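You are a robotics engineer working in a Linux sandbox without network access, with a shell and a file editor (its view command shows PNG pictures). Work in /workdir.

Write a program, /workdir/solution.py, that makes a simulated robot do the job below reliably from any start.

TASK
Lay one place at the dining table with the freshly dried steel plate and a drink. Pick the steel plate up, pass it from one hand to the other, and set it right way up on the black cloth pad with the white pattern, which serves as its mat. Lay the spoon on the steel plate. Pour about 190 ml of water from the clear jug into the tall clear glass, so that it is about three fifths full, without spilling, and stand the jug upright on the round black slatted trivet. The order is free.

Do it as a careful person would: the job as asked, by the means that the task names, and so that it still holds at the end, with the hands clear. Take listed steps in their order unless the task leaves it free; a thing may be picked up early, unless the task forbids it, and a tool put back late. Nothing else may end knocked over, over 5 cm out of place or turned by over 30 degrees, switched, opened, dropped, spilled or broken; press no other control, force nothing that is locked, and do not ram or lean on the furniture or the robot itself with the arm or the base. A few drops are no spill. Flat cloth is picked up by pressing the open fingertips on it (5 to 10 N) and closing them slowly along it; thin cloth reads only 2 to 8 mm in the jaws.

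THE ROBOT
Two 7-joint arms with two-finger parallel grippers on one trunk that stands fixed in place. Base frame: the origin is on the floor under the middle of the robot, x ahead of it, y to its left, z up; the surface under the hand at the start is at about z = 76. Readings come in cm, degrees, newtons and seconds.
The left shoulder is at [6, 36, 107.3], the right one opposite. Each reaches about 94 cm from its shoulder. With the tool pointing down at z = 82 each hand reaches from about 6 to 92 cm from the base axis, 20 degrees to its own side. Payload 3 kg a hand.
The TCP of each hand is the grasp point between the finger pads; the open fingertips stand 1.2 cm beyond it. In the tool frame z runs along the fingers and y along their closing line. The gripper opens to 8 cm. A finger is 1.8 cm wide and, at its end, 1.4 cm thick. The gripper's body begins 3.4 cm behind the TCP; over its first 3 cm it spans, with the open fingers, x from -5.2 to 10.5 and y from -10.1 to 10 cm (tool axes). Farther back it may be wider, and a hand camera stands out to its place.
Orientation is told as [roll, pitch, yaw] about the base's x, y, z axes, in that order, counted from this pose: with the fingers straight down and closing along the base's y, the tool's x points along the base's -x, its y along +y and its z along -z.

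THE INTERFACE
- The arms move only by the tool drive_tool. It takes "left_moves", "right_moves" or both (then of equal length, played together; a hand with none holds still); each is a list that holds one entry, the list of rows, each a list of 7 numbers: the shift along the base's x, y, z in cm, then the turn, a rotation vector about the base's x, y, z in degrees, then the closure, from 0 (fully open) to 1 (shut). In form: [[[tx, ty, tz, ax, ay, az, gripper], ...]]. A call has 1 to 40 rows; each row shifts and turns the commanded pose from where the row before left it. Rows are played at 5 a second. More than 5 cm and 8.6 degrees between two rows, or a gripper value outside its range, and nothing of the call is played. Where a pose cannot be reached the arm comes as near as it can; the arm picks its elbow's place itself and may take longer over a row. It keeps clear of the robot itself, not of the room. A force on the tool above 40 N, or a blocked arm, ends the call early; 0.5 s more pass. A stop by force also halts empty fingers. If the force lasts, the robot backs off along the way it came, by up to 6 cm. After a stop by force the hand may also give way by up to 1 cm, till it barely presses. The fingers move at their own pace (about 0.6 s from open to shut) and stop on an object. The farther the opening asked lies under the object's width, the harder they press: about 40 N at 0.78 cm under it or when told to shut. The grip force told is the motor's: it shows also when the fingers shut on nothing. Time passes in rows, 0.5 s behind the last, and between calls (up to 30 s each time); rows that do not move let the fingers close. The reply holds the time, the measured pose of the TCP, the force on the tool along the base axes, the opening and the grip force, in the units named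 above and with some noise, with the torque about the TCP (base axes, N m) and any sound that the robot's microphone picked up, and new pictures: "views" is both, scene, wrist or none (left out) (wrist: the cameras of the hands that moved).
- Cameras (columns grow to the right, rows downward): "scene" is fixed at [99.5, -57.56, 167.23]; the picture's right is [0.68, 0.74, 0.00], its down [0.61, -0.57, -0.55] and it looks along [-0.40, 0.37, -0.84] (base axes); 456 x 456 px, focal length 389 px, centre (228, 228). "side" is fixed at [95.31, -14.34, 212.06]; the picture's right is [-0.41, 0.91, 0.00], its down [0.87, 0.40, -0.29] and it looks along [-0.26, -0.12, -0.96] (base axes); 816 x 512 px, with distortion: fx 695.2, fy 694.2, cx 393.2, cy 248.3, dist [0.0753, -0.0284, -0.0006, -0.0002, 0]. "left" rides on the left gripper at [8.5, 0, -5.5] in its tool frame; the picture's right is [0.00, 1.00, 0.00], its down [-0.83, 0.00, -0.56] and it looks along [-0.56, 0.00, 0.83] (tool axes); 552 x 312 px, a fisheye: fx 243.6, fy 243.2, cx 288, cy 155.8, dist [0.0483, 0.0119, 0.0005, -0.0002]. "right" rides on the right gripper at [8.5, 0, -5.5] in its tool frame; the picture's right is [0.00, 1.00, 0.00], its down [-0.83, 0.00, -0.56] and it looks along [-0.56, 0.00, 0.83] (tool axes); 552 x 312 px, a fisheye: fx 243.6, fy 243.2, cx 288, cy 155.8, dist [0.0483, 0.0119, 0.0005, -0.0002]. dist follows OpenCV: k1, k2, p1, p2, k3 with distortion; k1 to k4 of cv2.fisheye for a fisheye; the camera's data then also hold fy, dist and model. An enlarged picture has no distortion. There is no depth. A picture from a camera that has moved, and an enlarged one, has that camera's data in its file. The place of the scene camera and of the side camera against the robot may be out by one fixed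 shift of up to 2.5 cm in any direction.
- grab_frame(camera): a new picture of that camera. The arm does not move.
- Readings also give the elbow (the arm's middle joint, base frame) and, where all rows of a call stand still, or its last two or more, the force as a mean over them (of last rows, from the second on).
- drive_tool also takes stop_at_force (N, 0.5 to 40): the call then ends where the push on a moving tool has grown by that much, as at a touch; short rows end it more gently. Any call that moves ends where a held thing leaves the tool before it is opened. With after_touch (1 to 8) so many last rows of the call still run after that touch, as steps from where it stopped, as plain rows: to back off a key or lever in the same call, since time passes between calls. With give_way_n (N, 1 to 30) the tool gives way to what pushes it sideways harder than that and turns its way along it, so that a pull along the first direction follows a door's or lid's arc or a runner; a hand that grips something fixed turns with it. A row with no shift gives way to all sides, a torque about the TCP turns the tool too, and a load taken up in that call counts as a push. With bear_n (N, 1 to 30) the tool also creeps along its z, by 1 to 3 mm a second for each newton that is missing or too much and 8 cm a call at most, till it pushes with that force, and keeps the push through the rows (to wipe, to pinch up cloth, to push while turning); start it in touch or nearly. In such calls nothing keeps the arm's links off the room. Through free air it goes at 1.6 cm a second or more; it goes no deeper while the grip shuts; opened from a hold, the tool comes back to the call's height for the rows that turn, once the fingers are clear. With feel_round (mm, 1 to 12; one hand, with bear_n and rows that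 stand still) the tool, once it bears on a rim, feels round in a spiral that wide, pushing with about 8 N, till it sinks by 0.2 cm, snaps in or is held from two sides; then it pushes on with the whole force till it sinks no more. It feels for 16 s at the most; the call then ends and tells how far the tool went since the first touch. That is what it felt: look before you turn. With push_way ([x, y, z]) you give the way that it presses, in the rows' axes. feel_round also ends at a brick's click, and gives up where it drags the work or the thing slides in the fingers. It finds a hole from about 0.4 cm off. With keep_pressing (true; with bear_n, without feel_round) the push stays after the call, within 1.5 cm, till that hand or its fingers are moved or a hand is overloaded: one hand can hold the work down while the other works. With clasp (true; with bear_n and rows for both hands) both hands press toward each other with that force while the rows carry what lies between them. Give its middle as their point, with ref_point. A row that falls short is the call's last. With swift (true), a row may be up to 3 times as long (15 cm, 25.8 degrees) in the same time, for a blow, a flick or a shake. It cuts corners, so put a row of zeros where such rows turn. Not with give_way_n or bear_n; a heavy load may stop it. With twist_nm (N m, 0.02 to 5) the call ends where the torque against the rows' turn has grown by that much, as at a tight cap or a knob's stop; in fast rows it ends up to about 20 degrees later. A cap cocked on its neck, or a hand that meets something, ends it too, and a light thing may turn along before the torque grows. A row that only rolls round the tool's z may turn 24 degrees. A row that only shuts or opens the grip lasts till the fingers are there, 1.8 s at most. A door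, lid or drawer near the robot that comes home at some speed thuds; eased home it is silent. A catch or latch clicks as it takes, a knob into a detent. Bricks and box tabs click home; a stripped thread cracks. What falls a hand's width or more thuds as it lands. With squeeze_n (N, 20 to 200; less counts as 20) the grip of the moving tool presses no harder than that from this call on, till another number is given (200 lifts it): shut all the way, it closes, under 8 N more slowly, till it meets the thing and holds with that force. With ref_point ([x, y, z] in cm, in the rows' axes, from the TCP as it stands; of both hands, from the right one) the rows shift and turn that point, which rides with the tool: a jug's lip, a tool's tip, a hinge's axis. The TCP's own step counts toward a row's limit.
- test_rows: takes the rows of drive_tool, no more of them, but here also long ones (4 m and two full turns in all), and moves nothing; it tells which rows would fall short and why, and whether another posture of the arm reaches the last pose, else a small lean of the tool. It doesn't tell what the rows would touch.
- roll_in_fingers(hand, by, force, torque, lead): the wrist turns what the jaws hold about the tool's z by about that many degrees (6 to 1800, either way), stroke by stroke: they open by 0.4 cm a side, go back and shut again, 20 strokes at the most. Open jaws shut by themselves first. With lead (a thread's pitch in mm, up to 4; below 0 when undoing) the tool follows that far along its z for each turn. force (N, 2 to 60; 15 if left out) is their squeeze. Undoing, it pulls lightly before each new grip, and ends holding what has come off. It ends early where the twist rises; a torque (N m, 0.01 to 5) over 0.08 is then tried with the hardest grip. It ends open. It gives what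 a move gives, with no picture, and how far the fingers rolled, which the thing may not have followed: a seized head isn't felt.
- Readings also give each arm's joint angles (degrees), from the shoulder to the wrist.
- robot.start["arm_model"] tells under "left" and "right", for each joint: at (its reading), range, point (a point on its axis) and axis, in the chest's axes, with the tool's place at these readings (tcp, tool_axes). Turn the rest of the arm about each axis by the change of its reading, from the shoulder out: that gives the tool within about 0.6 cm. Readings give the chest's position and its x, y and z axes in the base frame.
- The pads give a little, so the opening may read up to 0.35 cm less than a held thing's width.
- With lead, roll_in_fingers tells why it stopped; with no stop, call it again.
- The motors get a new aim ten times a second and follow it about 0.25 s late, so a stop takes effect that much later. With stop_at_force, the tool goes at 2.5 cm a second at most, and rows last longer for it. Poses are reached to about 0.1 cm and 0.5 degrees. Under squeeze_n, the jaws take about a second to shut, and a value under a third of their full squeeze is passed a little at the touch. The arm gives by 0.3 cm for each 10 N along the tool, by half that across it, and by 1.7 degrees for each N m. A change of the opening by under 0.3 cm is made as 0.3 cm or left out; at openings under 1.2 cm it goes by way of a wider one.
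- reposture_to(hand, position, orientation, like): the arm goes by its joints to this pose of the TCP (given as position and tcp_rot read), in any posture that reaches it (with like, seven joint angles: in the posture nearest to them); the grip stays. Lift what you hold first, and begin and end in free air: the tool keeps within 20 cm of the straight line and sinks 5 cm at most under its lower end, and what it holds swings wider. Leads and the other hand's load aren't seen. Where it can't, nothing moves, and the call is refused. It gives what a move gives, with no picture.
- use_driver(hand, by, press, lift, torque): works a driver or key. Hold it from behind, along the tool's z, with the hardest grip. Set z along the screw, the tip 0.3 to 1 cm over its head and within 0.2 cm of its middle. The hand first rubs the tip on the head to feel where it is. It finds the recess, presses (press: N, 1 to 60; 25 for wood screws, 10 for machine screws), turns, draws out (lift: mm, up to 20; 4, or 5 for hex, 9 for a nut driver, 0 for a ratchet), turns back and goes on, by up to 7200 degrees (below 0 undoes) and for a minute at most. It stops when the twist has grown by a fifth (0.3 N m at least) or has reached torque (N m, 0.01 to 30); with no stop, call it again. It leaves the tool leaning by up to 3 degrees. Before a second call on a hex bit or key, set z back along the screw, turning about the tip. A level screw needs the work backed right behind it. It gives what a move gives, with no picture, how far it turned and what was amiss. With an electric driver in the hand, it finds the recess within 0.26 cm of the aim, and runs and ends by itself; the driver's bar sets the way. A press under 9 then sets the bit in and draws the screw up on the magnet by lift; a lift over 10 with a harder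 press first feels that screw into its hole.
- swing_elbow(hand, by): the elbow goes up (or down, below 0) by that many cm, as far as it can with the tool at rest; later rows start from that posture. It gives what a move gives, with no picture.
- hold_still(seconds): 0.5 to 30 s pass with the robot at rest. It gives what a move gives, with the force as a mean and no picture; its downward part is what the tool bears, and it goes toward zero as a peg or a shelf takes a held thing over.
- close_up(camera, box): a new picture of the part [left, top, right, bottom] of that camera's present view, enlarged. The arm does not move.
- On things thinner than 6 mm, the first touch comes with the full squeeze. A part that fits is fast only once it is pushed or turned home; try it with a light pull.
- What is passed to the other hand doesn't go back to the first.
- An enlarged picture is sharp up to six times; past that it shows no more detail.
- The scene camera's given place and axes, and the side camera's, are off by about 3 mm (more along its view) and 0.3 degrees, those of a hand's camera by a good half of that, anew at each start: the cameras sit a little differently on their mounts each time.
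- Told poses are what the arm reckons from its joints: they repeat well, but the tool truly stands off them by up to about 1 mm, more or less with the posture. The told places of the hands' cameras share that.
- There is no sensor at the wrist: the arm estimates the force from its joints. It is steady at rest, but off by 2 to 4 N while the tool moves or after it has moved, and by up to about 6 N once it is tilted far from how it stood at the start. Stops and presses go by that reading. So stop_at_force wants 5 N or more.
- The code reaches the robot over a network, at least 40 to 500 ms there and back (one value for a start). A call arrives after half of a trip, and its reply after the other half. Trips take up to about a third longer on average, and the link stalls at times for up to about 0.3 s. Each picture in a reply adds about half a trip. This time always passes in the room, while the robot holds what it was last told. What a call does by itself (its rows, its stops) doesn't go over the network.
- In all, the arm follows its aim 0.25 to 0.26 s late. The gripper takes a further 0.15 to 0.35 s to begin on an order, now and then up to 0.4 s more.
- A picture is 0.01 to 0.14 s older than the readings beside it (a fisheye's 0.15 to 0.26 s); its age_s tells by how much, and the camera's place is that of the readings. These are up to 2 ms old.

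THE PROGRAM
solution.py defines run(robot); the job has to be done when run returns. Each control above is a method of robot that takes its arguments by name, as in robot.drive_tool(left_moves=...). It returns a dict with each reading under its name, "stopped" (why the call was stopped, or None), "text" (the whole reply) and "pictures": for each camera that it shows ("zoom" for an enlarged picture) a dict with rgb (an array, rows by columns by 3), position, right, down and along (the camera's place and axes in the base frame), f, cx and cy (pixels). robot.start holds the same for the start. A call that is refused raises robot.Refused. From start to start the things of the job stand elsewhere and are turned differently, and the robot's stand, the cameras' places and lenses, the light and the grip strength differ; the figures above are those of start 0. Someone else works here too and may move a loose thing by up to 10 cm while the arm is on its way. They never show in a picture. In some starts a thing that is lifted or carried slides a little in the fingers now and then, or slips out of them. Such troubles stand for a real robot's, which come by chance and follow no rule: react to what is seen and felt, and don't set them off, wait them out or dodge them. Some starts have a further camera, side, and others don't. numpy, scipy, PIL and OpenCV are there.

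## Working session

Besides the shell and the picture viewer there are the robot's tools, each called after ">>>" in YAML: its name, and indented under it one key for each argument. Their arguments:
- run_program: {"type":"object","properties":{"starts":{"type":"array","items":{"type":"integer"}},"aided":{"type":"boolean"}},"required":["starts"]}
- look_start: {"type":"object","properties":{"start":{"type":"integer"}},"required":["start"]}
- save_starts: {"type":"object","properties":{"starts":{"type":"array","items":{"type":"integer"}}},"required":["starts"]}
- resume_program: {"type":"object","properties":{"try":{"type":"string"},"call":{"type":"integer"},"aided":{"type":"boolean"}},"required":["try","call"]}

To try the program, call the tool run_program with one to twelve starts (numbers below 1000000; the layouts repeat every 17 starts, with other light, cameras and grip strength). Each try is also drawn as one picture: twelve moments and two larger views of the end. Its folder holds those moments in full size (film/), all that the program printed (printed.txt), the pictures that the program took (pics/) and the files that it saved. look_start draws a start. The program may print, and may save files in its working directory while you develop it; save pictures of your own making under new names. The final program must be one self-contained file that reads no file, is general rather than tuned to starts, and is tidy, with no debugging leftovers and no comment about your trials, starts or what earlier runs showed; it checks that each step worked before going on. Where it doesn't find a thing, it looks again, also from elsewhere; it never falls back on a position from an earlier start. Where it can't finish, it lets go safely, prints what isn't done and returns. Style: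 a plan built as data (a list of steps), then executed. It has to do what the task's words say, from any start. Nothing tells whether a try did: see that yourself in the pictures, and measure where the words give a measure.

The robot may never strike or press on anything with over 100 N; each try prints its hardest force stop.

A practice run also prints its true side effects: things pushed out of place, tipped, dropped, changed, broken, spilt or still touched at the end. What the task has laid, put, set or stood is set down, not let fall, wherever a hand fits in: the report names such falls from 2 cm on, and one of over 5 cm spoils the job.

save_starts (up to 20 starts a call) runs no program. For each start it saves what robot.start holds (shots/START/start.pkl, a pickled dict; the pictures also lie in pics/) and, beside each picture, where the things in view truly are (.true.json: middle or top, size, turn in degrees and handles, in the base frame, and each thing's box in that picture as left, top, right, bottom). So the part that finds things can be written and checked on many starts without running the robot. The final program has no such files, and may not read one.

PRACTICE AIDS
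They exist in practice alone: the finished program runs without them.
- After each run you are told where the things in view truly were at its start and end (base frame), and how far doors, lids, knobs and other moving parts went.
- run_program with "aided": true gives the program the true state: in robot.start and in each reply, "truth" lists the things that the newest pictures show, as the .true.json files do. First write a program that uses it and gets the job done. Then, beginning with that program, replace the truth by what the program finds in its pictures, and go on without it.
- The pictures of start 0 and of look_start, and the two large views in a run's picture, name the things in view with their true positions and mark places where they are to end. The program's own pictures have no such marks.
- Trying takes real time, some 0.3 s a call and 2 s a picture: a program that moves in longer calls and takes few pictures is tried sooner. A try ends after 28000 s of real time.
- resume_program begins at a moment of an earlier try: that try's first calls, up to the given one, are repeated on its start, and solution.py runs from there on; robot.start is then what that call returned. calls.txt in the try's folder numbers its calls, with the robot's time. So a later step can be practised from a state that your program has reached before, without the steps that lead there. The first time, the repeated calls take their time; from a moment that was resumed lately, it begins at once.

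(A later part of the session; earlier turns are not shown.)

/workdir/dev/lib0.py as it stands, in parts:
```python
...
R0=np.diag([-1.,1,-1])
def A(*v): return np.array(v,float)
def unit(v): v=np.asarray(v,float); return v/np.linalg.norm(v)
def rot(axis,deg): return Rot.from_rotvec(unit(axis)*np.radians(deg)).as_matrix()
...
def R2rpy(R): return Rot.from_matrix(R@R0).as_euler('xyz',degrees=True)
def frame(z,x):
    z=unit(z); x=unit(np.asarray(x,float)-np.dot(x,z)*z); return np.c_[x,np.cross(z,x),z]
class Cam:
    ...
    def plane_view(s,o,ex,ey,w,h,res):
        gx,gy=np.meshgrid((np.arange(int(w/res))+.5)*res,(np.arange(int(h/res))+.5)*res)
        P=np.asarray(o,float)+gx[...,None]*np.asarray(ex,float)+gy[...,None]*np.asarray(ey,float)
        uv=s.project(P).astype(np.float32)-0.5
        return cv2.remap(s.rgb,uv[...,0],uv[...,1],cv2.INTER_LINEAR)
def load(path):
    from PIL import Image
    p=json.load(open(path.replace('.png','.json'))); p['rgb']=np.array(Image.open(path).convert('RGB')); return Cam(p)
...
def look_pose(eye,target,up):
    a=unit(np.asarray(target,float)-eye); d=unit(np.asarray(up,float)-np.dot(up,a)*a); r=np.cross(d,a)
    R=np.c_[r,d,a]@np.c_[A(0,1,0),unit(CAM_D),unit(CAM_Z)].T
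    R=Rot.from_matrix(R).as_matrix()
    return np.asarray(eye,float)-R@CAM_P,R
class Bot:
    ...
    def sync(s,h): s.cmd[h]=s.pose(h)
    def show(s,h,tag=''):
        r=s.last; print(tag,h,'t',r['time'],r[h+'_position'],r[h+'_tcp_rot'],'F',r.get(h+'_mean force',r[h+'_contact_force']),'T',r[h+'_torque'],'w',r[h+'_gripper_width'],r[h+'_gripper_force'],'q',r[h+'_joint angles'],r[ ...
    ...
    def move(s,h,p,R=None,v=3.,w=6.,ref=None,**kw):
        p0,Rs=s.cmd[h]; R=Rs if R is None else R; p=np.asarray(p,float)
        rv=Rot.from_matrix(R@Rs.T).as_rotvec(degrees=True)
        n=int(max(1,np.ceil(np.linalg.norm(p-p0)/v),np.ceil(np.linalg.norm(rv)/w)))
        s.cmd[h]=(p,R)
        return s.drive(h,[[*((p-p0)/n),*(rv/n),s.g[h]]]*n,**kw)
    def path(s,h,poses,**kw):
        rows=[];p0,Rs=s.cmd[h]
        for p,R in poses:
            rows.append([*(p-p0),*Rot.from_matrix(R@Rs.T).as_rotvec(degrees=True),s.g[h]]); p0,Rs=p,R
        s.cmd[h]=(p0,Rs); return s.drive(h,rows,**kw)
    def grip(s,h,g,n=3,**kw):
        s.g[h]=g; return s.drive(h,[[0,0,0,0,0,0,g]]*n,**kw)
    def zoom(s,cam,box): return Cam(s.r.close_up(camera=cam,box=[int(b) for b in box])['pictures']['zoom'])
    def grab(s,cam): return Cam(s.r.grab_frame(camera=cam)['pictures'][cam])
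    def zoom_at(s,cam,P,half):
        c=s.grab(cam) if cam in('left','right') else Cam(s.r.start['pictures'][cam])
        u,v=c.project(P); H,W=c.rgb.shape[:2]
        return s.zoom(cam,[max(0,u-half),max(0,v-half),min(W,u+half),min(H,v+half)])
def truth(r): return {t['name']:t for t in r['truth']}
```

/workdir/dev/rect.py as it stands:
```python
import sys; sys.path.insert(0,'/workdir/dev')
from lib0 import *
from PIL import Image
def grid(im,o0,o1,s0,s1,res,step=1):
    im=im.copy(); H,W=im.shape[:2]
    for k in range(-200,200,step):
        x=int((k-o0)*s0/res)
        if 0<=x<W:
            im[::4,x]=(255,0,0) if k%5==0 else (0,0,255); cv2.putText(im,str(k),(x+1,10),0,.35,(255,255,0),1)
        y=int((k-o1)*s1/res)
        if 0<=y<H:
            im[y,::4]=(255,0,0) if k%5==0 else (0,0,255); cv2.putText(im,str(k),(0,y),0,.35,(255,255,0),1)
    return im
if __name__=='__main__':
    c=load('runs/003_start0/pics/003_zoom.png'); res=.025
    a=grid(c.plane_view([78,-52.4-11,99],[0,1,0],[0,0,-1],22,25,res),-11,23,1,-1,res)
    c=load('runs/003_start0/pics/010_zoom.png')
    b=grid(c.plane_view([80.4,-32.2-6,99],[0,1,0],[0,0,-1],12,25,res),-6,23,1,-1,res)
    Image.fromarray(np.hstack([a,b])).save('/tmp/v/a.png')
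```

>>> run_program:
  starts: [10]
  aided: true

```text
start 10: the program ran to its end; ended at 78 s after 43 calls; force stops 2, the hardest at 40 N; side effects: none; picture: runs/004_start10/film.png
truly, at the start (base frame, cm): steel plate middle [53.1, -42.1, 77.4], turned 104.0 degrees; pot holder middle [48.5, -17.9, 76.9]; spoon middle [70.0, -2.0, 76.8], turned -90.0 degrees; water jug middle [79.1, -44.2, 86.5], turned 180.0 degrees; tall glass middle [63.7, -21.9, 82.3], turned -97.0 degrees; trivet middle [91.0, -19.2, 76.9], turned 161.0 degrees
truly, at the end (base frame, cm): steel plate middle [48.9, -41.9, 77.4], turned 95.0 degrees; pot holder middle [48.5, -17.9, 76.9]; spoon middle [70.0, -2.0, 76.8], turned -90.0 degrees; water jug middle [66.4, -45.4, 86.5], turned -168.0 degrees; tall glass middle [63.7, -21.9, 82.3], turned -97.0 degrees; trivet middle [91.0, -19.2, 76.9], turned 161.0 degrees
: 1, the hardest at 40 N']
grip right t 33.1 [57.69, -47.64, 93.65] [1.1, -45.8, 15.8] F [-9.94, -1.41, 22.25] T [0.06, -0.23, 0.02] w 0.55 0.0 q [-11.6, 4.4, -0.4, 139.6, 105.2, 21.5, -126.7] stopped in row 1 (right hand): the force on the tool passed its limit at 40 N (the readings are from after the stop); the commanded pose is now the measured one ['stops so far: 2, the hardest at 40 N', 'stopped in row 1 (right hand): the force on the tool passed its limit at 40 N (the readings are from after the stop); the commanded pose is now the measured one']
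lift right t 37.1 [57.57, -47.66, 98.0] [1.1, -45.8, 15.8] F [-0.99, -0.3, -0.85] T [0.26, -0.23, -0.1] w 0.0 19.3 q [-11.3, -1.8, -0.3, 141.5, 94.6, 20.3, -114.9]  ['stops so far: 2, the hardest at 40 N']
   jug [66.6, -45.3, 86.5] -167.0 0 [76.0, 97.0]
hold right t 45.8 [57.57, -47.66, 98.0] [1.1, -45.8, 15.8] F [-1.0, -0.3, -0.82] T [0.25, -0.21, -0.12] w 0.0 19.8 q [-11.3, -1.8, -0.3, 141.5, 94.6, 20.3, -114.9]  ['stops so far: 2, the hardest at 40 N']
   jug [66.6, -45.3, 86.5] -167.0 0 [76.0, 97.0]
open right t 50.9 [57.48, -47.69, 93.32] [1.0, -46.2, 15.9] F [-1.43, -0.27, 1.36] T [0.17, -0.12, 0.2] w 4.84 0.1 q [-11.6, 4.7, -0.8, 139.8, 106.8, 22.0, -128.5]  ['stops so far: 2, the hardest at 40 N']
   jug [66.6, -45.3, 86.5] -167.0 0 [76.0, 97.0]
at right t 55.4 [58.69, -47.12, 89.78] [0.0, -65.0, 12.8] F [-1.6, 0.8, 2.1] T [0.02, -0.02, -0.03] w 4.84 0.1 q [-13.3, 11.4, -4.1, 142.0, 138.2, 43.7, -160.1]  ['stops so far: 2, the hardest at 40 N']
grip right t 57.4 [58.68, -47.13, 89.78] [0.0, -65.1, 12.8] F [-1.79, 1.0, 2.1] T [0.28, 0.15, 0.1] w 2.09 27.1 q [-13.3, 11.4, -4.1, 142.1, 138.2, 43.7, -160.1]  ['stops so far: 2, the hardest at 40 N']
lift right t 61.6 [58.72, -47.11, 94.82] [0.1, -64.7, 12.6] F [-0.14, 0.72, -6.42] T [0.28, 0.1, -0.06] w 2.09 27.7 q [-12.5, 3.8, -3.7, 142.7, 134.0, 37.7, -153.7]  ['stops so far: 2, the hardest at 40 N']
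   jug [64.8, -45.7, 88.6] -167.0 23 [75.5, 101.7]
hold right t 70.4 [58.72, -47.11, 94.83] [0.1, -64.7, 12.7] F [-0.09, 0.71, -6.13] T [0.3, 0.03, 0.0] w 2.09 27.0 q [-12.6, 3.8, -3.7, 142.7, 134.0, 37.8, -153.7]  ['stops so far: 2, the hardest at 40 N']
   jug [64.8, -45.7, 88.6] -167.0 23 [75.5, 101.7]
open right t 76.0 [58.48, -47.2, 90.02] [-0.3, -65.8, 12.9] F [-1.59, 0.28, 0.33] T [0.16, -0.1, 0.06] w 4.79 0.1 q [-13.0, 10.9, -4.6, 142.7, 138.5, 44.6, -160.5]  ['stops so far: 2, the hardest at 40 N']
   jug [66.4, -45.4, 86.5] -168.0 0 [76.0, 97.0]
```

```bash
cd /workdir; cat $(ls -d runs/* | tail -1)/printed.txt
```

```text
   jug [79.1, -44.2, 86.5] 180.0 0 [76.0, 97.0]
at right t 5.0 [74.47, -44.16, 94.32] [-0.1, 0.0, 0.0] F [-0.4, -0.7, 0.8] T [0.09, -0.2, 0.26] w 4.8 0.1 q [-6.8, 32.0, 0.0, 92.1, -0.1, 55.9, -6.7]  
grip right t 7.0 [74.46, -44.17, 94.29] [-0.1, 0.0, 0.0] F [-0.77, -0.37, 0.97] T [0.04, -0.06, 0.13] w 2.39 26.9 q [-6.8, 32.0, 0.0, 92.2, -0.1, 55.8, -6.8]  
lift right t 11.2 [74.42, -44.25, 99.2] [-0.1, 0.2, 0.0] F [1.41, 0.33, -13.47] T [-0.05, 0.04, 0.04] w 2.23 26.9 q [-6.8, 28.8, 0.0, 89.7, -0.1, 61.7, -6.7]  
   jug [75.1, -44.2, 90.3] -180.0 29 [76.9, 103.7]
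hold right t 20.0 [74.42, -44.25, 99.2] [-0.1, 0.2, 0.0] F [1.44, 0.37, -13.47] T [-0.04, 0.05, 0.05] w 2.23 26.9 q [-6.8, 28.8, 0.0, 89.7, -0.1, 61.7, -6.7]  
   jug [75.1, -44.2, 90.3] -180.0 29 [76.9, 103.7]
open right t 26.4 [74.4, -44.23, 95.66] [-0.2, -0.5, -0.1] F [-2.1, -0.71, -2.79] T [0.05, -0.12, 0.09] w 4.77 0.2 q [-6.8, 30.7, -0.1, 92.4, -0.1, 56.5, -6.7]  ['stops so far: 1, the hardest at 40 N']
   jug [64.2, -45.8, 86.7] -164.0 6 [75.3, 98.1]
at right t 31.9 [57.45, -47.77, 93.84] [0.6, -45.7, 16.0] F [-10.6, -2.2, 22.8] T [0.55, -0.31, 0.23] w 4.76 0.0 q [-11.6, 4.1, -0.4, 139.9, 105.3, 21.0, -126.8]  ['stops so far: 1, the hardest at 40 N']
grip right t 33.1 [57.69, -47.64, 93.65] [1.1, -45.8, 15.8] F [-9.94, -1.41, 22.25] T [0.06, -0.23, 0.02] w 0.55 0.0 q [-11.6, 4.4, -0.4, 139.6, 105.2, 21.5, -126.7] stopped in row 1 (right hand): the force on the tool passed its limit at 40 N (the readings are from after the stop); the commanded pose is now the measured one ['stops so far: 2, the hardest at 40 N', 'stopped in row 1 (right hand): the force on the tool passed its limit at 40 N (the readings are from after the stop); the commanded pose is now the measured one']
lift right t 37.1 [57.57, -47.66, 98.0] [1.1, -45.8, 15.8] F [-0.99, -0.3, -0.85] T [0.26, -0.23, -0.1] w 0.0 19.3 q [-11.3, -1.8, -0.3, 141.5, 94.6, 20.3, -114.9]  ['stops so far: 2, the hardest at 40 N']
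   jug [66.6, -45.3, 86.5] -167.0 0 [76.0, 97.0]
hold right t 45.8 [57.57, -47.66, 98.0] [1.1, -45.8, 15.8] F [-1.0, -0.3, -0.82] T [0.25, -0.21, -0.12] w 0.0 19.8 q [-11.3, -1.8, -0.3, 141.5, 94.6, 20.3, -114.9]  ['stops so far: 2, the hardest at 40 N']
   jug [66.6, -45.3, 86.5] -167.0 0 [76.0, 97.0]
open right t 50.9 [57.48, -47.69, 93.32] [1.0, -46.2, 15.9] F [-1.43, -0.27, 1.36] T [0.17, -0.12, 0.2] w 4.84 0.1 q [-11.6, 4.7, -0.8, 139.8, 106.8, 22.0, -128.5]  ['stops so far: 2, the hardest at 40 N']
   jug [66.6, -45.3, 86.5] -167.0 0 [76.0, 97.0]
at right t 55.4 [58.69, -47.12, 89.78] [0.0, -65.0, 12.8] F [-1.6, 0.8, 2.1] T [0.02, -0.02, -0.03] w 4.84 0.1 q [-13.3, 11.4, -4.1, 142.0, 138.2, 43.7, -160.1]  ['stops so far: 2, the hardest at 40 N']
grip right t 57.4 [58.68, -47.13, 89.78] [0.0, -65.1, 12.8] F [-1.79, 1.0, 2.1] T [0.28, 0.15, 0.1] w 2.09 27.1 q [-13.3, 11.4, -4.1, 142.1, 138.2, 43.7, -160.1]  ['stops so far: 2, the hardest at 40 N']
lift right t 61.6 [58.72, -47.11, 94.82] [0.1, -64.7, 12.6] F [-0.14, 0.72, -6.42] T [0.28, 0.1, -0.06] w 2.09 27.7 q [-12.5, 3.8, -3.7, 142.7, 134.0, 37.7, -153.7]  ['stops so far: 2, the hardest at 40 N']
   jug [64.8, -45.7, 88.6] -167.0 23 [75.5, 101.7]
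hold right t 70.4 [58.72, -47.11, 94.83] [0.1, -64.7, 12.7] F [-0.09, 0.71, -6.13] T [0.3, 0.03, 0.0] w 2.09 27.0 q [-12.6, 3.8, -3.7, 142.7, 134.0, 37.8, -153.7]  ['stops so far: 2, the hardest at 40 N']
   jug [64.8, -45.7, 88.6] -167.0 23 [75.5, 101.7]
open right t 76.0 [58.48, -47.2, 90.02] [-0.3, -65.8, 12.9] F [-1.59, 0.28, 0.33] T [0.16, -0.1, 0.06] w 4.79 0.1 q [-13.0, 10.9, -4.6, 142.7, 138.5, 44.6, -160.5]  ['stops so far: 2, the hardest at 40 N']
   jug [66.4, -45.4, 86.5] -168.0 0 [76.0, 97.0]
```

```bash
cd /workdir; cat > solution.py <<'E'
import sys; sys.path.insert(0,'/workdir/dev')
from lib0 import *
def run(robot):
    b=Bot(robot)
    b.move('left',A(45,25,120))
    P=A(50,-15,108)
    for k,R in enumerate([rot([0,0,1],-90)@R0, R0]):
        b.move('right',P,R); b.show('right')
        p,Rl=look_pose(P+A(0,34,2),P+A(0,0,3),[0,0,1]); b.move('left',p,Rl); b.show('left')
        b.zoom_at('left',P+A(0,0,5),100); b.zoom_at('left',P+A(0,0,1),48)
        if k==0:
            b.grip('right',1);  b.zoom_at('left',P+A(0,0,1),48); b.grip('right',0)
E
cat > dev/p.sh <<'E'
#!/bin/bash
# print last n runs
for d in $(ls -d /workdir/runs/* | tail -${1:-1}); do echo "== $d"; cut -c1-${2:-260} $d/printed.txt; done
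E
chmod +x dev/p.sh
```

```text
(no output)
```

>>> run_program:
  starts: [0]

```text
start 0: the program ran to its end; ended at 21 s after 17 calls; force stops 0; side effects: none; picture: runs/005_start0/film.png
truly, at the start (base frame, cm): steel plate middle [53.5, -45.0, 77.4], turned -175.0 degrees; pot holder middle [48.5, -17.9, 76.9]; spoon middle [70.0, -2.0, 76.8], turned -90.0 degrees; water jug middle [78.0, -52.4, 86.5], turned -90.0 degrees; tall glass middle [80.4, -32.2, 82.3], turned -107.0 degrees; trivet middle [88.6, -17.2, 76.9], turned -178.0 degrees
truly, at the end (base frame, cm): steel plate middle [53.5, -45.0, 77.4], turned -175.0 degrees; pot holder middle [48.5, -17.9, 76.9]; spoon middle [70.0, -2.0, 76.8], turned -90.0 degrees; water jug middle [78.0, -52.4, 86.5], turned -90.0 degrees; tall glass middle [80.4, -32.2, 82.3], turned -107.0 degrees; trivet middle [88.6, -17.2, 76.9], turned -178.0 degrees
 right t 5.8 [49.97, -14.93, 107.99] [0.1, -0.3, -90.2] F [-0.6, 1.3, 1.5] T [-0.12, -0.12, 0.04] w 8.01 0.0 q [-5.9, -12.3, 30.1, 129.1, 6.6, 61.7, 110.7]  
 left t 10.2 [49.95, 9.91, 114.24] [0.3, -57.8, -90.5] F [-0.3, 3.4, 0.9] T [-0.04, 0.35, 0.19] w 8.01 0.1 q [81.5, -31.6, -57.1, 138.2, 41.0, 41.4, -94.9]  
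 right t 18.9 [49.97, -14.91, 107.98] [0.1, -0.1, 0.3] F [1.5, 2.2, 1.7] T [-0.08, 0.17, -0.04] w 7.98 0.0 q [3.5, -11.4, 21.1, 129.3, 4.7, 61.3, 21.6]  
 left t 19.7 [49.95, 9.92, 114.24] [0.1, -57.8, -90.3] F [0.11, 3.15, 0.13] T [-0.04, 0.36, 0.2] w 8.01 0.1 q [81.3, -31.6, -57.0, 138.3, 41.0, 41.3, -94.8]
```

```bash
cd /workdir; ls runs/005_start0/pics/*zoom.png; cat > /tmp/r.py <<'E'
import sys,glob; sys.path.insert(0,'/workdir/dev')
from rect import *
f=sorted(glob.glob('runs/005_start0/pics/*zoom.png'))
res=.02
a=grid(load(f[1]).plane_view([49.97-7,-14.93,107.99+7],[1,0,0],[0,0,-1],14,9,res),-7,7,1,-1,res)
b=grid(load(f[2]).plane_view([49.97-7,-14.93,107.99+7],[1,0,0],[0,0,-1],14,9,res),-7,7,1,-1,res)
res=.04
c=grid(load(f[0]).plane_view([49.97-14,-14.93,107.99+20],[1,0,0],[0,0,-1],28,22,res),-14,20,1,-1,res)
d=grid(load(f[3]).plane_view([49.97-14,-14.93,107.99+20],[1,0,0],[0,0,-1],28,22,res),-14,20,1,-1,res)
Image.fromarray(np.vstack([np.hstack([a,b]),np.hstack([c,d])])).save('/tmp/v/a.png')
E
python3 /tmp/r.py
```

```text
runs/005_start0/pics/006_zoom.png
runs/005_start0/pics/008_zoom.png
runs/005_start0/pics/012_zoom.png
runs/005_start0/pics/018_zoom.png
runs/005_start0/pics/020_zoom.png
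```

View /tmp/v/a.png

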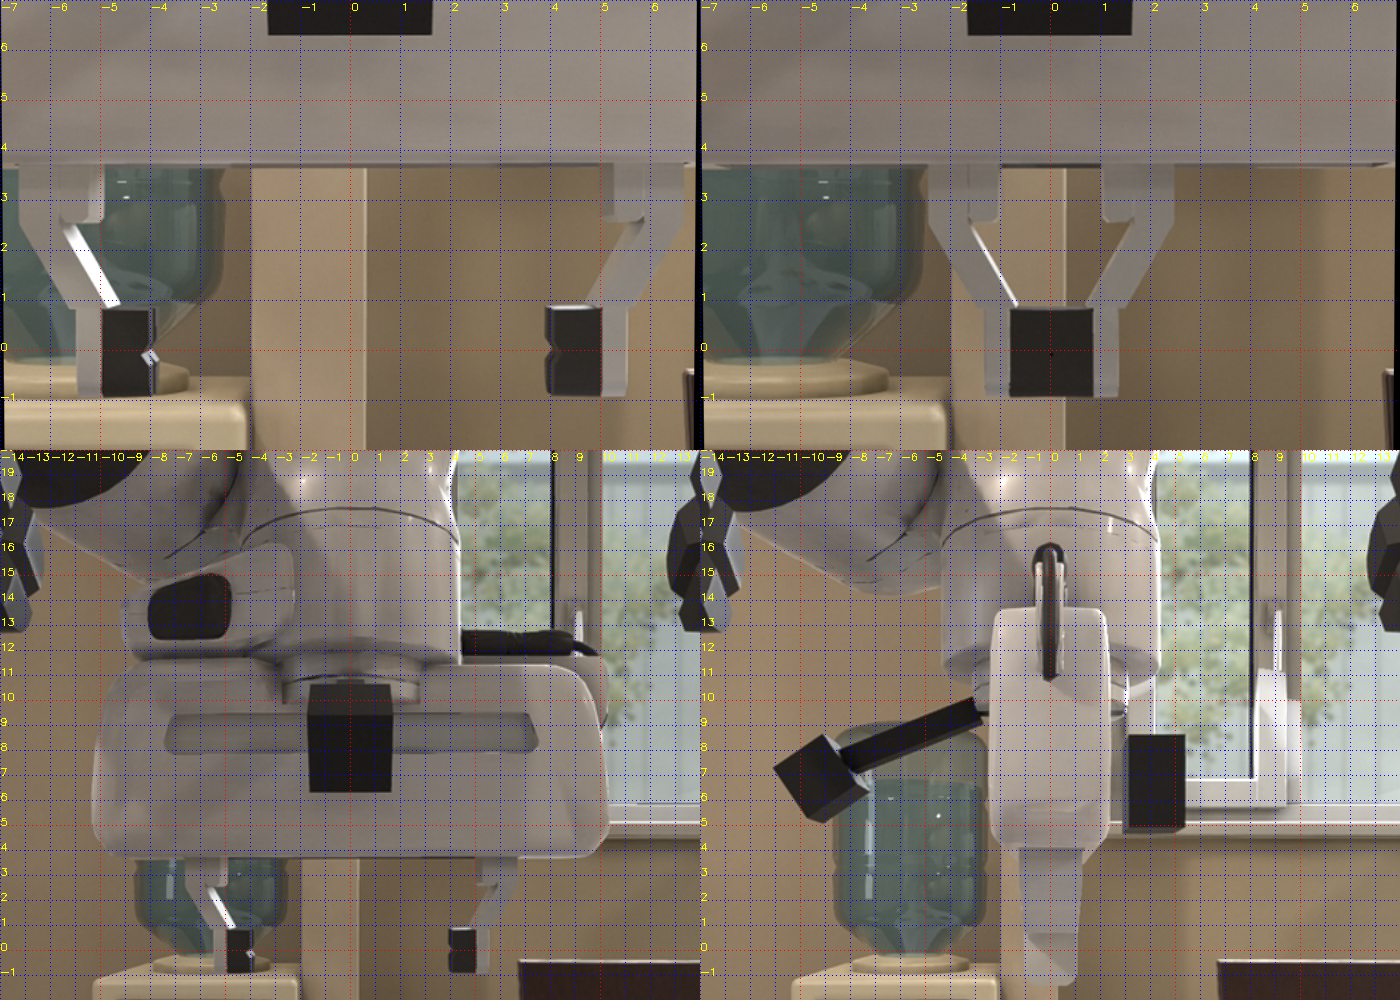

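```bash
cd /workdir; cat >> dev/lib0.py <<'E'

class Kin:
    def __init__(s,start,h):
        m=start['arm_model'][h]; C=np.array(start['chest axes'],float).T; o=np.array(start['chest position'],float)
        s.q0=np.radians(m['at']); s.lo,s.hi=np.radians(m['range']).T
        s.pt=np.array(m['point'])@C.T+o; s.ax=np.array([unit(a) for a in m['axis']])@C.T
        s.p0=C@np.array(m['tcp'])+o; s.R0=Rot.from_matrix(C@np.array(m['tool_axes']).T).as_matrix()
        s.K=np.array([np.cross(np.eye(3),a) for a in s.ax]); s.K2=s.K@s.K
    def fk(s,q):
        q=np.atleast_2d(q); n=len(q); R=np.tile(np.eye(3),(n,1,1)); t=np.zeros((n,3)); P=np.empty((n,7,3)); X=np.empty((n,7,3))
        for j in range(7):
            P[:,j]=R@s.pt[j]+t; X[:,j]=R@s.ax[j]; d=(q[:,j]-s.q0[j])[:,None,None]
            R=R@(np.eye(3)+np.sin(d)*s.K[j]+(1-np.cos(d))*s.K2[j]); t=P[:,j]-R@s.pt[j]
        return R@s.p0+t,R@s.R0,P,X
    def ik(s,q,p,R,iters=40,pull=0.):
        q=np.atleast_2d(q).copy()
        for it in range(iters+1):
            fp,fR,P,X=s.fk(q)
            e=np.c_[(p-fp)/30,Rot.from_matrix(R@fR.transpose(0,2,1)).as_rotvec()]
            err=np.linalg.norm(e,axis=1)
            if it==iters: break
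            J=np.concatenate([np.cross(X,fp[:,None]-P)/30,X],2).transpose(0,2,1)
            Ji=J.transpose(0,2,1)@np.linalg.inv(J@J.transpose(0,2,1)+1e-3*np.eye(6))
            dq=(Ji@(e*np.minimum(1,.5/(err+1e-9))[:,None])[...,None])[...,0]
            if pull and it<iters-5:
                g=-pull*((2*q-s.lo-s.hi)/(s.hi-s.lo))**3
                dq+=g-(Ji@J@g[...,None])[...,0]
            q=np.clip(q+np.clip(dq,-.4,.4),s.lo,s.hi)
        return q,err
    def margin(s,q): return np.degrees(np.minimum(q-s.lo,s.hi-q).min(-1))
    def solve(s,p,R,n=60):
        rng=np.random.default_rng(0); q,e=s.ik(rng.uniform(s.lo,s.hi,(n,7))*.8,p,R,60,.3); q=q[e<.01]
        return q[np.argsort(-s.margin(q))]
def repost(b,h,p,R,q=None):
    kw={} if q is None else dict(like=[float(x) for x in q])
    b.last=b.r.reposture_to(hand=h,position=[float(x) for x in p],orientation=[float(x) for x in R2rpy(R)],**kw); b.sync(h)
E
cat > /tmp/k.py <<'E'
import sys,time; sys.path.insert(0,'/workdir/dev')
from lib0 import *
np.set_printoptions(precision=0,suppress=True,linewidth=150)
s=pickle.load(open('shots/0/start.pkl','rb')); K=Kin(s,'right')
p,R,P,X=K.fk(np.radians([86.4, -37.5, -106.7, 154.8, 11.8, -32.8, -52.1])); print(p,R2rpy(R[0]))
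for flip in (1,-1):
  R=frame([np.cos(.17),np.sin(.17),0],[0,-flip,0]); t=time.time()
  q=K.solve(A(78,-57.2,88.8),R); print(time.time()-t)
  for x in q[:12]: print(np.degrees(x),K.margin(x).round(),K.fk(x)[2][0,3])
E
python3 /tmp/k.py
```

```text
[[ 56. -52.  93.]] [ -0. -51.   0.]
0.025862932205200195
[-70.  67.  58.  98. 120.  33.  83.] 32.0 [ 23. -63. 116.]
[-71.  68.  59.  98. 120.  32.  82.] 31.0 [ 23. -63. 115.]
[-71.  69.  59.  98. 120.  32.  82.] 30.0 [ 23. -63. 115.]
[-71.  69.  59.  98. 120.  32.  82.] 30.0 [ 23. -63. 115.]
[-71.  69.  60.  98. 120.  31.  82.] 30.0 [ 23. -63. 115.]
[-71.  69.  60.  98. 120.  31.  82.] 30.0 [ 23. -63. 115.]
[-72.  69.  60.  98. 120.  31.  82.] 30.0 [ 23. -63. 115.]
[-72.  70.  61.  97. 119.  30.  81.] 29.0 [ 22. -63. 114.]
[ 103.  -82. -109.   95.  114.   20.   74.] 17.0 [ 21. -65. 109.]
[ 103.  -82. -109.   95.  114.   20.   74.] 17.0 [ 21. -65. 109.]
[ 103.  -82. -109.   95.  114.   20.   74.] 17.0 [ 21. -65. 109.]
[ 103.  -82. -109.   95.  114.   20.   74.] 17.0 [ 21. -65. 109.]
0.023892879486083984
[-61.  56.  44. 100. 127.  43. -89.] 37.0 [ 25. -59. 120.]
[-60.  56.  44. 100. 127.  43. -89.] 37.0 [ 25. -59. 120.]
[-60.  55.  43. 100. 127.  44. -89.] 37.0 [ 26. -59. 120.]
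[-60.  55.  43. 100. 127.  44. -88.] 37.0 [ 26. -59. 120.]
[-59.  55.  42. 100. 127.  44. -88.] 37.0 [ 26. -58. 121.]
[-55.  52.  37. 101. 129.  47. -86.] 35.0 [ 27. -57. 122.]
[-52.  50.  34. 101. 131.  49. -84.] 33.0 [ 27. -56. 122.]
[-52.  50.  33. 101. 131.  49. -84.] 33.0 [ 27. -56. 122.]
[-52.  50.  33. 101. 131.  49. -84.] 33.0 [ 27. -56. 122.]
[-50.  49.  30. 101. 132.  51. -83.] 32.0 [ 28. -55. 123.]
[-50.  49.  30. 101. 132.  51. -82.] 32.0 [ 28. -55. 123.]
[ 105.  -76. -114.   96.  117.   25. -102.] 23.0 [ 21. -64. 112.]
```

```bash
cd /workdir; cat > solution.py <<'E'
import sys,os; sys.path.insert(0,'/workdir/dev')
from lib0 import *
def run(robot):
    b=Bot(robot); T=truth(robot.start); h='right'; K=Kin(robot.start,h)
    n=int(os.getcwd().split('start')[-1])//17
    def jug():
        t=truth(b.r.grab_frame(camera='scene'))['water jug']; print('   jug',t['centre'],t['yaw'],t['tilt'],t['foot_top_z']); return t
    t=jug(); u=A(np.cos(np.radians(t['yaw'])),np.sin(np.radians(t['yaw'])),0); J=A(*t['centre'][:2],76)-2.2*u; Z=A(0,0,1)
    tg=np.cross(Z,u)
    def zt(phi): return tg*np.cos(np.radians(phi))-u*np.sin(np.radians(phi))
    if n==0: R=frame(zt(12),u); p=J+u*7.1+Z*12.8; g0,g1=.75,0
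    if n==1: R=frame(zt(18),Z); p=J+u*10.3+Z*14; g0,g1=.55,1
    if n==2: R=frame(zt(8),u); p=J+u*6.7+Z*18.5; g0,g1=.55,1
    z=R[:,2]
    q=K.solve(p-z*8,R)[0]; q=K.ik(q,p-z*8+Z*22,R,60,.2)[0][0]
    b.grip(h,g0); repost(b,h,p-z*8+Z*22,R,np.degrees(q)); b.show(h,'rep')
    b.move(h,p-z*8,R); b.show(h,'pre'); b.grab(h)
    b.move(h,p,R,v=1,stop_at_force=12); b.show(h,'at'); b.zoom_at('scene',J+Z*10,60)
    b.grip(h,g1,5); b.show(h,'grip'); b.grab(h); jug()
    b.move(h,p+A(0,0,4),v=.5); b.last=robot.hold_still(seconds=1); b.show(h,'lift'); t=jug(); b.grab(h); b.zoom_at('scene',J+Z*12,60)
    b.last=robot.hold_still(seconds=8); b.show(h,'hold'); jug()
    if t['tilt']<12:
        b.move(h,p+A(0,0,15),v=1.5)
        for a in (20,40,55):
            b.move(h,p+A(0,0,15),rot(-tg,a)@R,w=3); b.last=robot.hold_still(seconds=1); b.show(h,'tilt %d'%a); jug()
        b.zoom_at('scene',J+Z*25,80)
        b.move(h,p+A(0,0,15),R,w=3); b.move(h,p+A(0,0,4),v=1.5); jug()
    b.move(h,p,v=.5); b.grip(h,g0,5); b.show(h,'open'); b.move(h,p-z*8)
    jug()
E
```

```text
(no output)
```

>>> run_program:
  starts: [0,17,34]
  aided: true

```text
start 0: the program ran to its end; ended at 59 s after 35 calls; force stops 0; side effects: none; picture: runs/006_start0/film.png
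truly, at the start (base frame, cm): steel plate middle [53.5, -45.0, 77.4], turned -175.0 degrees; pot holder middle [48.5, -17.9, 76.9]; spoon middle [70.0, -2.0, 76.8], turned -90.0 degrees; water jug middle [78.0, -52.4, 86.5], turned -90.0 degrees; tall glass middle [80.4, -32.2, 82.3], turned -107.0 degrees; trivet middle [88.6, -17.2, 76.9], turned -178.0 degrees
truly, at the end (base frame, cm): steel plate middle [53.5, -45.0, 77.4], turned -175.0 degrees; pot holder middle [48.5, -17.9, 76.9]; spoon middle [70.0, -2.0, 76.8], turned -90.0 degrees; water jug middle [78.1, -53.0, 86.5], turned -86.0 degrees; tall glass middle [80.4, -32.2, 82.3], turned -107.0 degrees; trivet middle [88.6, -17.2, 76.9], turned -178.0 degrees; red cloth middle [100.8, -45.1, 77.3], its own corners [[95.7, -32.0, 76.3], [93.1, -46.9, 76.6], [95.1, -54.2, 78.3], [106.6, -34.9, 78.1]], 51% lying open
   jug [78.0, -52.4, 86.5] -90.0 0 [76.0, 97.0]
rep right t 5.5 [70.15, -58.99, 110.77] [-89.9, 0.0, 102.1] F [-2.0, 2.1, 3.1] T [-0.11, 0.51, -0.1] w 2.0 0.0 q [-97.0, 61.3, 90.3, 111.6, 118.1, 9.8, 89.0]  
pre right t 7.7 [70.18, -58.96, 88.73] [-90.2, 0.2, 101.8] F [-0.3, 3.6, 1.6] T [-0.22, 0.19, -0.25] w 2.0 0.1 q [-89.4, 75.6, 68.9, 110.5, 108.9, 25.2, 79.0]  
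at right t 11.8 [78.01, -57.27, 88.8] [-90.1, 0.2, 101.8] F [-2.1, 1.9, 0.4] T [-0.15, 0.23, -0.06] w 2.0 0.0 q [-76.0, 78.6, 68.5, 95.8, 110.0, 22.5, 80.6]  
grip right t 18.4 [78.01, -57.25, 88.69] [-89.6, -0.1, 101.8] F [-1.18, 4.18, -3.38] T [-0.21, 0.67, -0.29] w 6.34 0.0 q [-75.9, 78.4, 68.5, 95.7, 110.3, 22.1, 80.7]  
   jug [78.1, -52.7, 86.5] -87.0 0 [76.0, 97.0]
lift right t 22.7 [78.04, -57.34, 92.55] [-89.6, 1.4, 101.9] F [0.4, 2.01, -11.16] T [-0.92, 0.35, -0.11] w 6.6 0.0 q [-77.0, 74.7, 70.7, 97.2, 112.8, 20.3, 80.1]  
   jug [78.1, -53.0, 90.3] -86.0 3 [79.2, 101.3]
hold right t 31.9 [78.04, -57.34, 92.55] [-89.6, 1.4, 101.9] F [0.37, 2.01, -11.16] T [-0.93, 0.34, -0.12] w 6.6 0.2 q [-77.0, 74.7, 70.7, 97.2, 112.8, 20.3, 80.1]  
   jug [78.1, -53.0, 90.3] -86.0 3 [79.2, 101.3]
tilt 20 right t 38.0 [78.0, -57.29, 103.61] [-85.7, 20.4, 102.6] F [-1.75, 3.44, -10.46] T [-0.73, 0.37, -0.31] w 6.6 0.0 q [-77.2, 57.9, 73.3, 98.4, 121.4, 14.5, 69.2]  
   jug [78.1, -53.9, 100.0] -86.0 23 [86.9, 113.1]
tilt 40 right t 41.9 [78.04, -57.27, 103.61] [-80.4, 39.3, 105.1] F [-2.3, 3.21, -11.32] T [-0.38, 0.24, -0.18] w 6.6 0.1 q [-72.8, 49.2, 66.2, 98.6, 127.0, 16.2, 53.9]  
   jug [78.2, -55.3, 99.1] -85.0 42 [85.3, 112.9]
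tilt 55 right t 45.6 [78.04, -57.3, 103.6] [-73.8, 53.0, 110.3] F [-1.18, 3.53, -11.57] T [-0.11, 0.27, -0.29] w 6.6 0.0 q [-69.2, 44.3, 61.1, 98.5, 130.8, 16.5, 41.6]  
   jug [78.2, -56.6, 98.8] -83.0 57 [85.4, 112.1]
   jug [78.1, -53.0, 90.2] -86.0 3 [79.1, 101.3]
open right t 57.3 [78.03, -57.29, 88.82] [-89.9, 0.1, 101.9] F [-0.25, 1.1, 0.77] T [-0.18, 0.25, -0.05] w 2.03 0.1 q [-75.9, 78.3, 68.4, 95.7, 110.0, 22.4, 80.9]  
   jug [78.1, -53.0, 86.5] -86.0 0 [76.0, 97.0]

start 17: the program ran to its end; ended at 53 s after 35 calls; force stops 0; side effects: none; picture: runs/006_start17/film.png
truly, at the start (base frame, cm): steel plate middle [53.5, -45.0, 77.4], turned -175.0 degrees; pot holder middle [48.5, -17.9, 76.9]; spoon middle [70.0, -2.0, 76.8], turned -90.0 degrees; water jug middle [78.0, -52.4, 86.5], turned -90.0 degrees; tall glass middle [80.4, -32.2, 82.3], turned -107.0 degrees; trivet middle [88.6, -17.2, 76.9], turned -178.0 degrees
truly, at the end (base frame, cm): steel plate middle [53.5, -45.0, 77.4], turned -175.0 degrees; pot holder middle [48.5, -17.9, 76.9]; spoon middle [70.0, -2.0, 76.8], turned -90.0 degrees; water jug middle [76.7, -52.8, 86.5], turned -82.0 degrees; tall glass middle [80.4, -32.2, 82.3], turned -107.0 degrees; trivet middle [88.6, -17.2, 76.9], turned -178.0 degrees; red cloth middle [100.8, -45.1, 77.3], its own corners [[95.7, -32.0, 76.3], [93.1, -46.9, 76.6], [95.1, -54.2, 78.3], [106.6, -34.9, 78.1]], 51% lying open
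   jug [78.0, -52.4, 86.5] -90.0 0 [76.0, 97.0]
solution.py:16: UserWarning: Gimbal lock detected. Setting third angle to zero since it is not possible to uniquely determine all angles.
  b.grip(h,g0); repost(b,h,p-z*8+Z*22,R,np.degrees(q)); b.show(h,'rep')
rep right t 5.5 [70.37, -63.03, 111.95] [-142.0, 90.0, 56.2] F [-1.4, -0.4, -0.6] T [0.0, 0.14, -0.24] w 3.6 0.1 q [-70.7, 18.9, 41.9, 113.4, 110.8, 51.5, 40.3]  
pre right t 7.7 [70.39, -62.84, 90.1] [146.0, 89.7, -16.1] F [-2.6, 0.3, 2.0] T [-0.04, 0.39, -0.42] w 3.6 0.0 q [-64.8, 45.3, 34.3, 109.2, 111.0, 55.7, 17.0]  
at right t 11.6 [77.99, -60.36, 90.03] [149.4, 89.9, -12.8] F [0.1, 1.0, 0.5] T [-0.13, 0.12, -0.38] w 3.6 0.1 q [-55.8, 52.2, 34.4, 96.2, 113.2, 49.1, 18.6]  
grip right t 13.7 [78.01, -60.35, 90.05] [150.7, 89.8, -11.7] F [0.2, 1.33, 0.57] T [-0.22, 0.04, -0.47] w 1.56 39.9 q [-55.8, 52.2, 34.5, 96.3, 113.6, 49.0, 18.2]  
   jug [78.0, -52.4, 86.5] -89.0 0 [76.0, 97.0]
lift right t 17.7 [78.0, -60.4, 94.01] [104.9, 89.9, -57.3] F [-0.3, -1.35, -14.89] T [-1.04, -0.33, -0.18] w 1.68 39.8 q [-56.7, 47.2, 35.7, 98.3, 113.7, 47.7, 21.2]  
   jug [76.7, -53.3, 89.2] -81.0 10 [77.1, 101.3]
hold right t 26.6 [78.01, -60.39, 94.03] [107.5, 89.9, -54.7] F [-0.21, -1.35, -14.87] T [-1.04, -0.32, -0.19] w 1.68 40.1 q [-56.7, 47.2, 35.7, 98.3, 113.7, 47.7, 21.2]  
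   jug [76.7, -53.3, 89.2] -81.0 10 [77.1, 101.3]
tilt 20 right t 32.6 [78.04, -60.45, 105.02] [72.7, 70.1, -89.6] F [-1.58, 0.76, -15.09] T [-0.52, -0.33, -0.33] w 1.68 39.8 q [-55.9, 32.8, 36.8, 100.3, 110.9, 38.2, 16.8]  
   jug [76.8, -55.4, 98.0] -81.0 29 [84.1, 112.0]
tilt 40 right t 36.3 [78.03, -60.43, 105.06] [71.9, 50.0, -90.2] F [-0.81, -1.19, -12.93] T [-0.28, -0.07, -0.14] w 1.47 39.8 q [-51.8, 30.5, 34.0, 99.8, 110.5, 31.4, 1.3]  
   jug [76.8, -56.9, 97.1] -80.0 41 [82.8, 111.5]
tilt 55 right t 39.8 [78.03, -60.46, 105.06] [72.0, 35.1, -90.0] F [-1.1, 0.3, -12.9] T [-0.07, -0.1, -0.37] w 1.47 40.5 q [-48.6, 29.3, 31.8, 99.3, 112.3, 26.5, -12.5]  
   jug [76.8, -59.0, 96.4] -76.0 55 [82.5, 110.4]
   jug [76.6, -53.3, 89.2] -81.0 10 [77.1, 101.3]
open right t 51.5 [77.95, -60.49, 90.23] [-100.5, 88.5, 97.4] F [-1.65, 0.45, -0.94] T [0.02, 0.13, -0.42] w 3.6 0.0 q [-56.5, 52.3, 35.2, 96.3, 112.6, 48.8, 20.1]  
   jug [76.7, -52.8, 86.5] -82.0 0 [76.0, 97.0]

start 34: the program ran to its end; ended at 34 s after 21 calls; force stops 0; side effects: none; picture: runs/006_start34/film.png
truly, at the start (base frame, cm): steel plate middle [53.5, -45.0, 77.4], turned -175.0 degrees; pot holder middle [48.5, -17.9, 76.9]; spoon middle [70.0, -2.0, 76.8], turned -90.0 degrees; water jug middle [78.0, -52.4, 86.5], turned -90.0 degrees; tall glass middle [80.4, -32.2, 82.3], turned -107.0 degrees; trivet middle [88.6, -17.2, 76.9], turned -178.0 degrees
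truly, at the end (base frame, cm): steel plate middle [53.5, -45.0, 77.4], turned -175.0 degrees; pot holder middle [48.5, -17.9, 76.9]; spoon middle [70.0, -2.0, 76.8], turned -90.0 degrees; water jug middle [78.3, -52.4, 86.5], turned -93.0 degrees; tall glass middle [80.4, -32.2, 82.3], turned -107.0 degrees; trivet middle [88.6, -17.2, 76.9], turned -178.0 degrees; red cloth middle [100.8, -45.1, 77.3], its own corners [[95.7, -32.0, 76.3], [93.1, -46.9, 76.6], [95.1, -54.2, 78.3], [106.6, -34.9, 78.1]], 51% lying open
   jug [78.0, -52.4, 86.5] -90.0 0 [76.0, 97.0]
rep right t 5.7 [70.03, -58.0, 116.59] [-90.1, -0.1, 97.9] F [-0.9, -1.0, 0.9] T [0.56, 0.55, 0.37] w 3.63 0.2 q [-98.5, 52.5, 93.1, 110.0, 134.5, 9.9, 82.2]  
pre right t 7.8 [70.1, -57.99, 94.4] [-90.2, 0.0, 98.0] F [-0.7, -0.5, 1.6] T [0.56, 0.45, 0.58] w 3.63 0.0 q [-90.2, 66.1, 70.9, 114.7, 124.8, 27.7, 73.0]  
at right t 11.7 [78.03, -56.9, 94.41] [-90.0, -0.1, 97.9] F [-0.1, -0.8, 2.1] T [0.55, 0.46, 0.42] w 3.63 0.0 q [-76.1, 69.1, 68.3, 99.0, 125.9, 24.4, 74.5]  
grip right t 14.5 [78.06, -56.87, 94.36] [-89.9, 0.0, 98.0] F [0.16, -1.48, 1.75] T [0.35, 0.39, 0.43] w 1.76 23.8 q [-76.0, 69.0, 68.2, 99.0, 125.9, 24.3, 74.6]  
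   jug [78.0, -52.4, 86.5] -90.0 0 [76.0, 97.1]
lift right t 18.5 [78.14, -57.0, 98.48] [-89.6, 0.3, 98.1] F [0.54, 0.39, -11.92] T [0.09, 0.33, 0.34] w 1.63 24.0 q [-77.1, 65.1, 70.7, 99.4, 128.3, 21.7, 75.6]  
   jug [78.1, -54.4, 89.6] -92.0 17 [77.0, 102.2]
hold right t 27.4 [78.14, -57.0, 98.48] [-89.6, 0.3, 98.1] F [0.53, 0.39, -11.9] T [0.09, 0.35, 0.33] w 1.63 23.7 q [-77.1, 65.1, 70.7, 99.4, 128.3, 21.7, 75.6]  
   jug [78.1, -54.4, 89.6] -92.0 17 [77.0, 102.2]
open right t 32.7 [78.15, -56.82, 94.68] [-89.9, 0.1, 98.0] F [-0.11, -0.51, 1.69] T [0.56, 0.38, 0.55] w 3.65 0.1 q [-76.0, 68.9, 68.5, 98.9, 126.2, 24.0, 74.3]  
   jug [78.3, -52.4, 86.5] -93.0 0 [76.0, 97.0]
```

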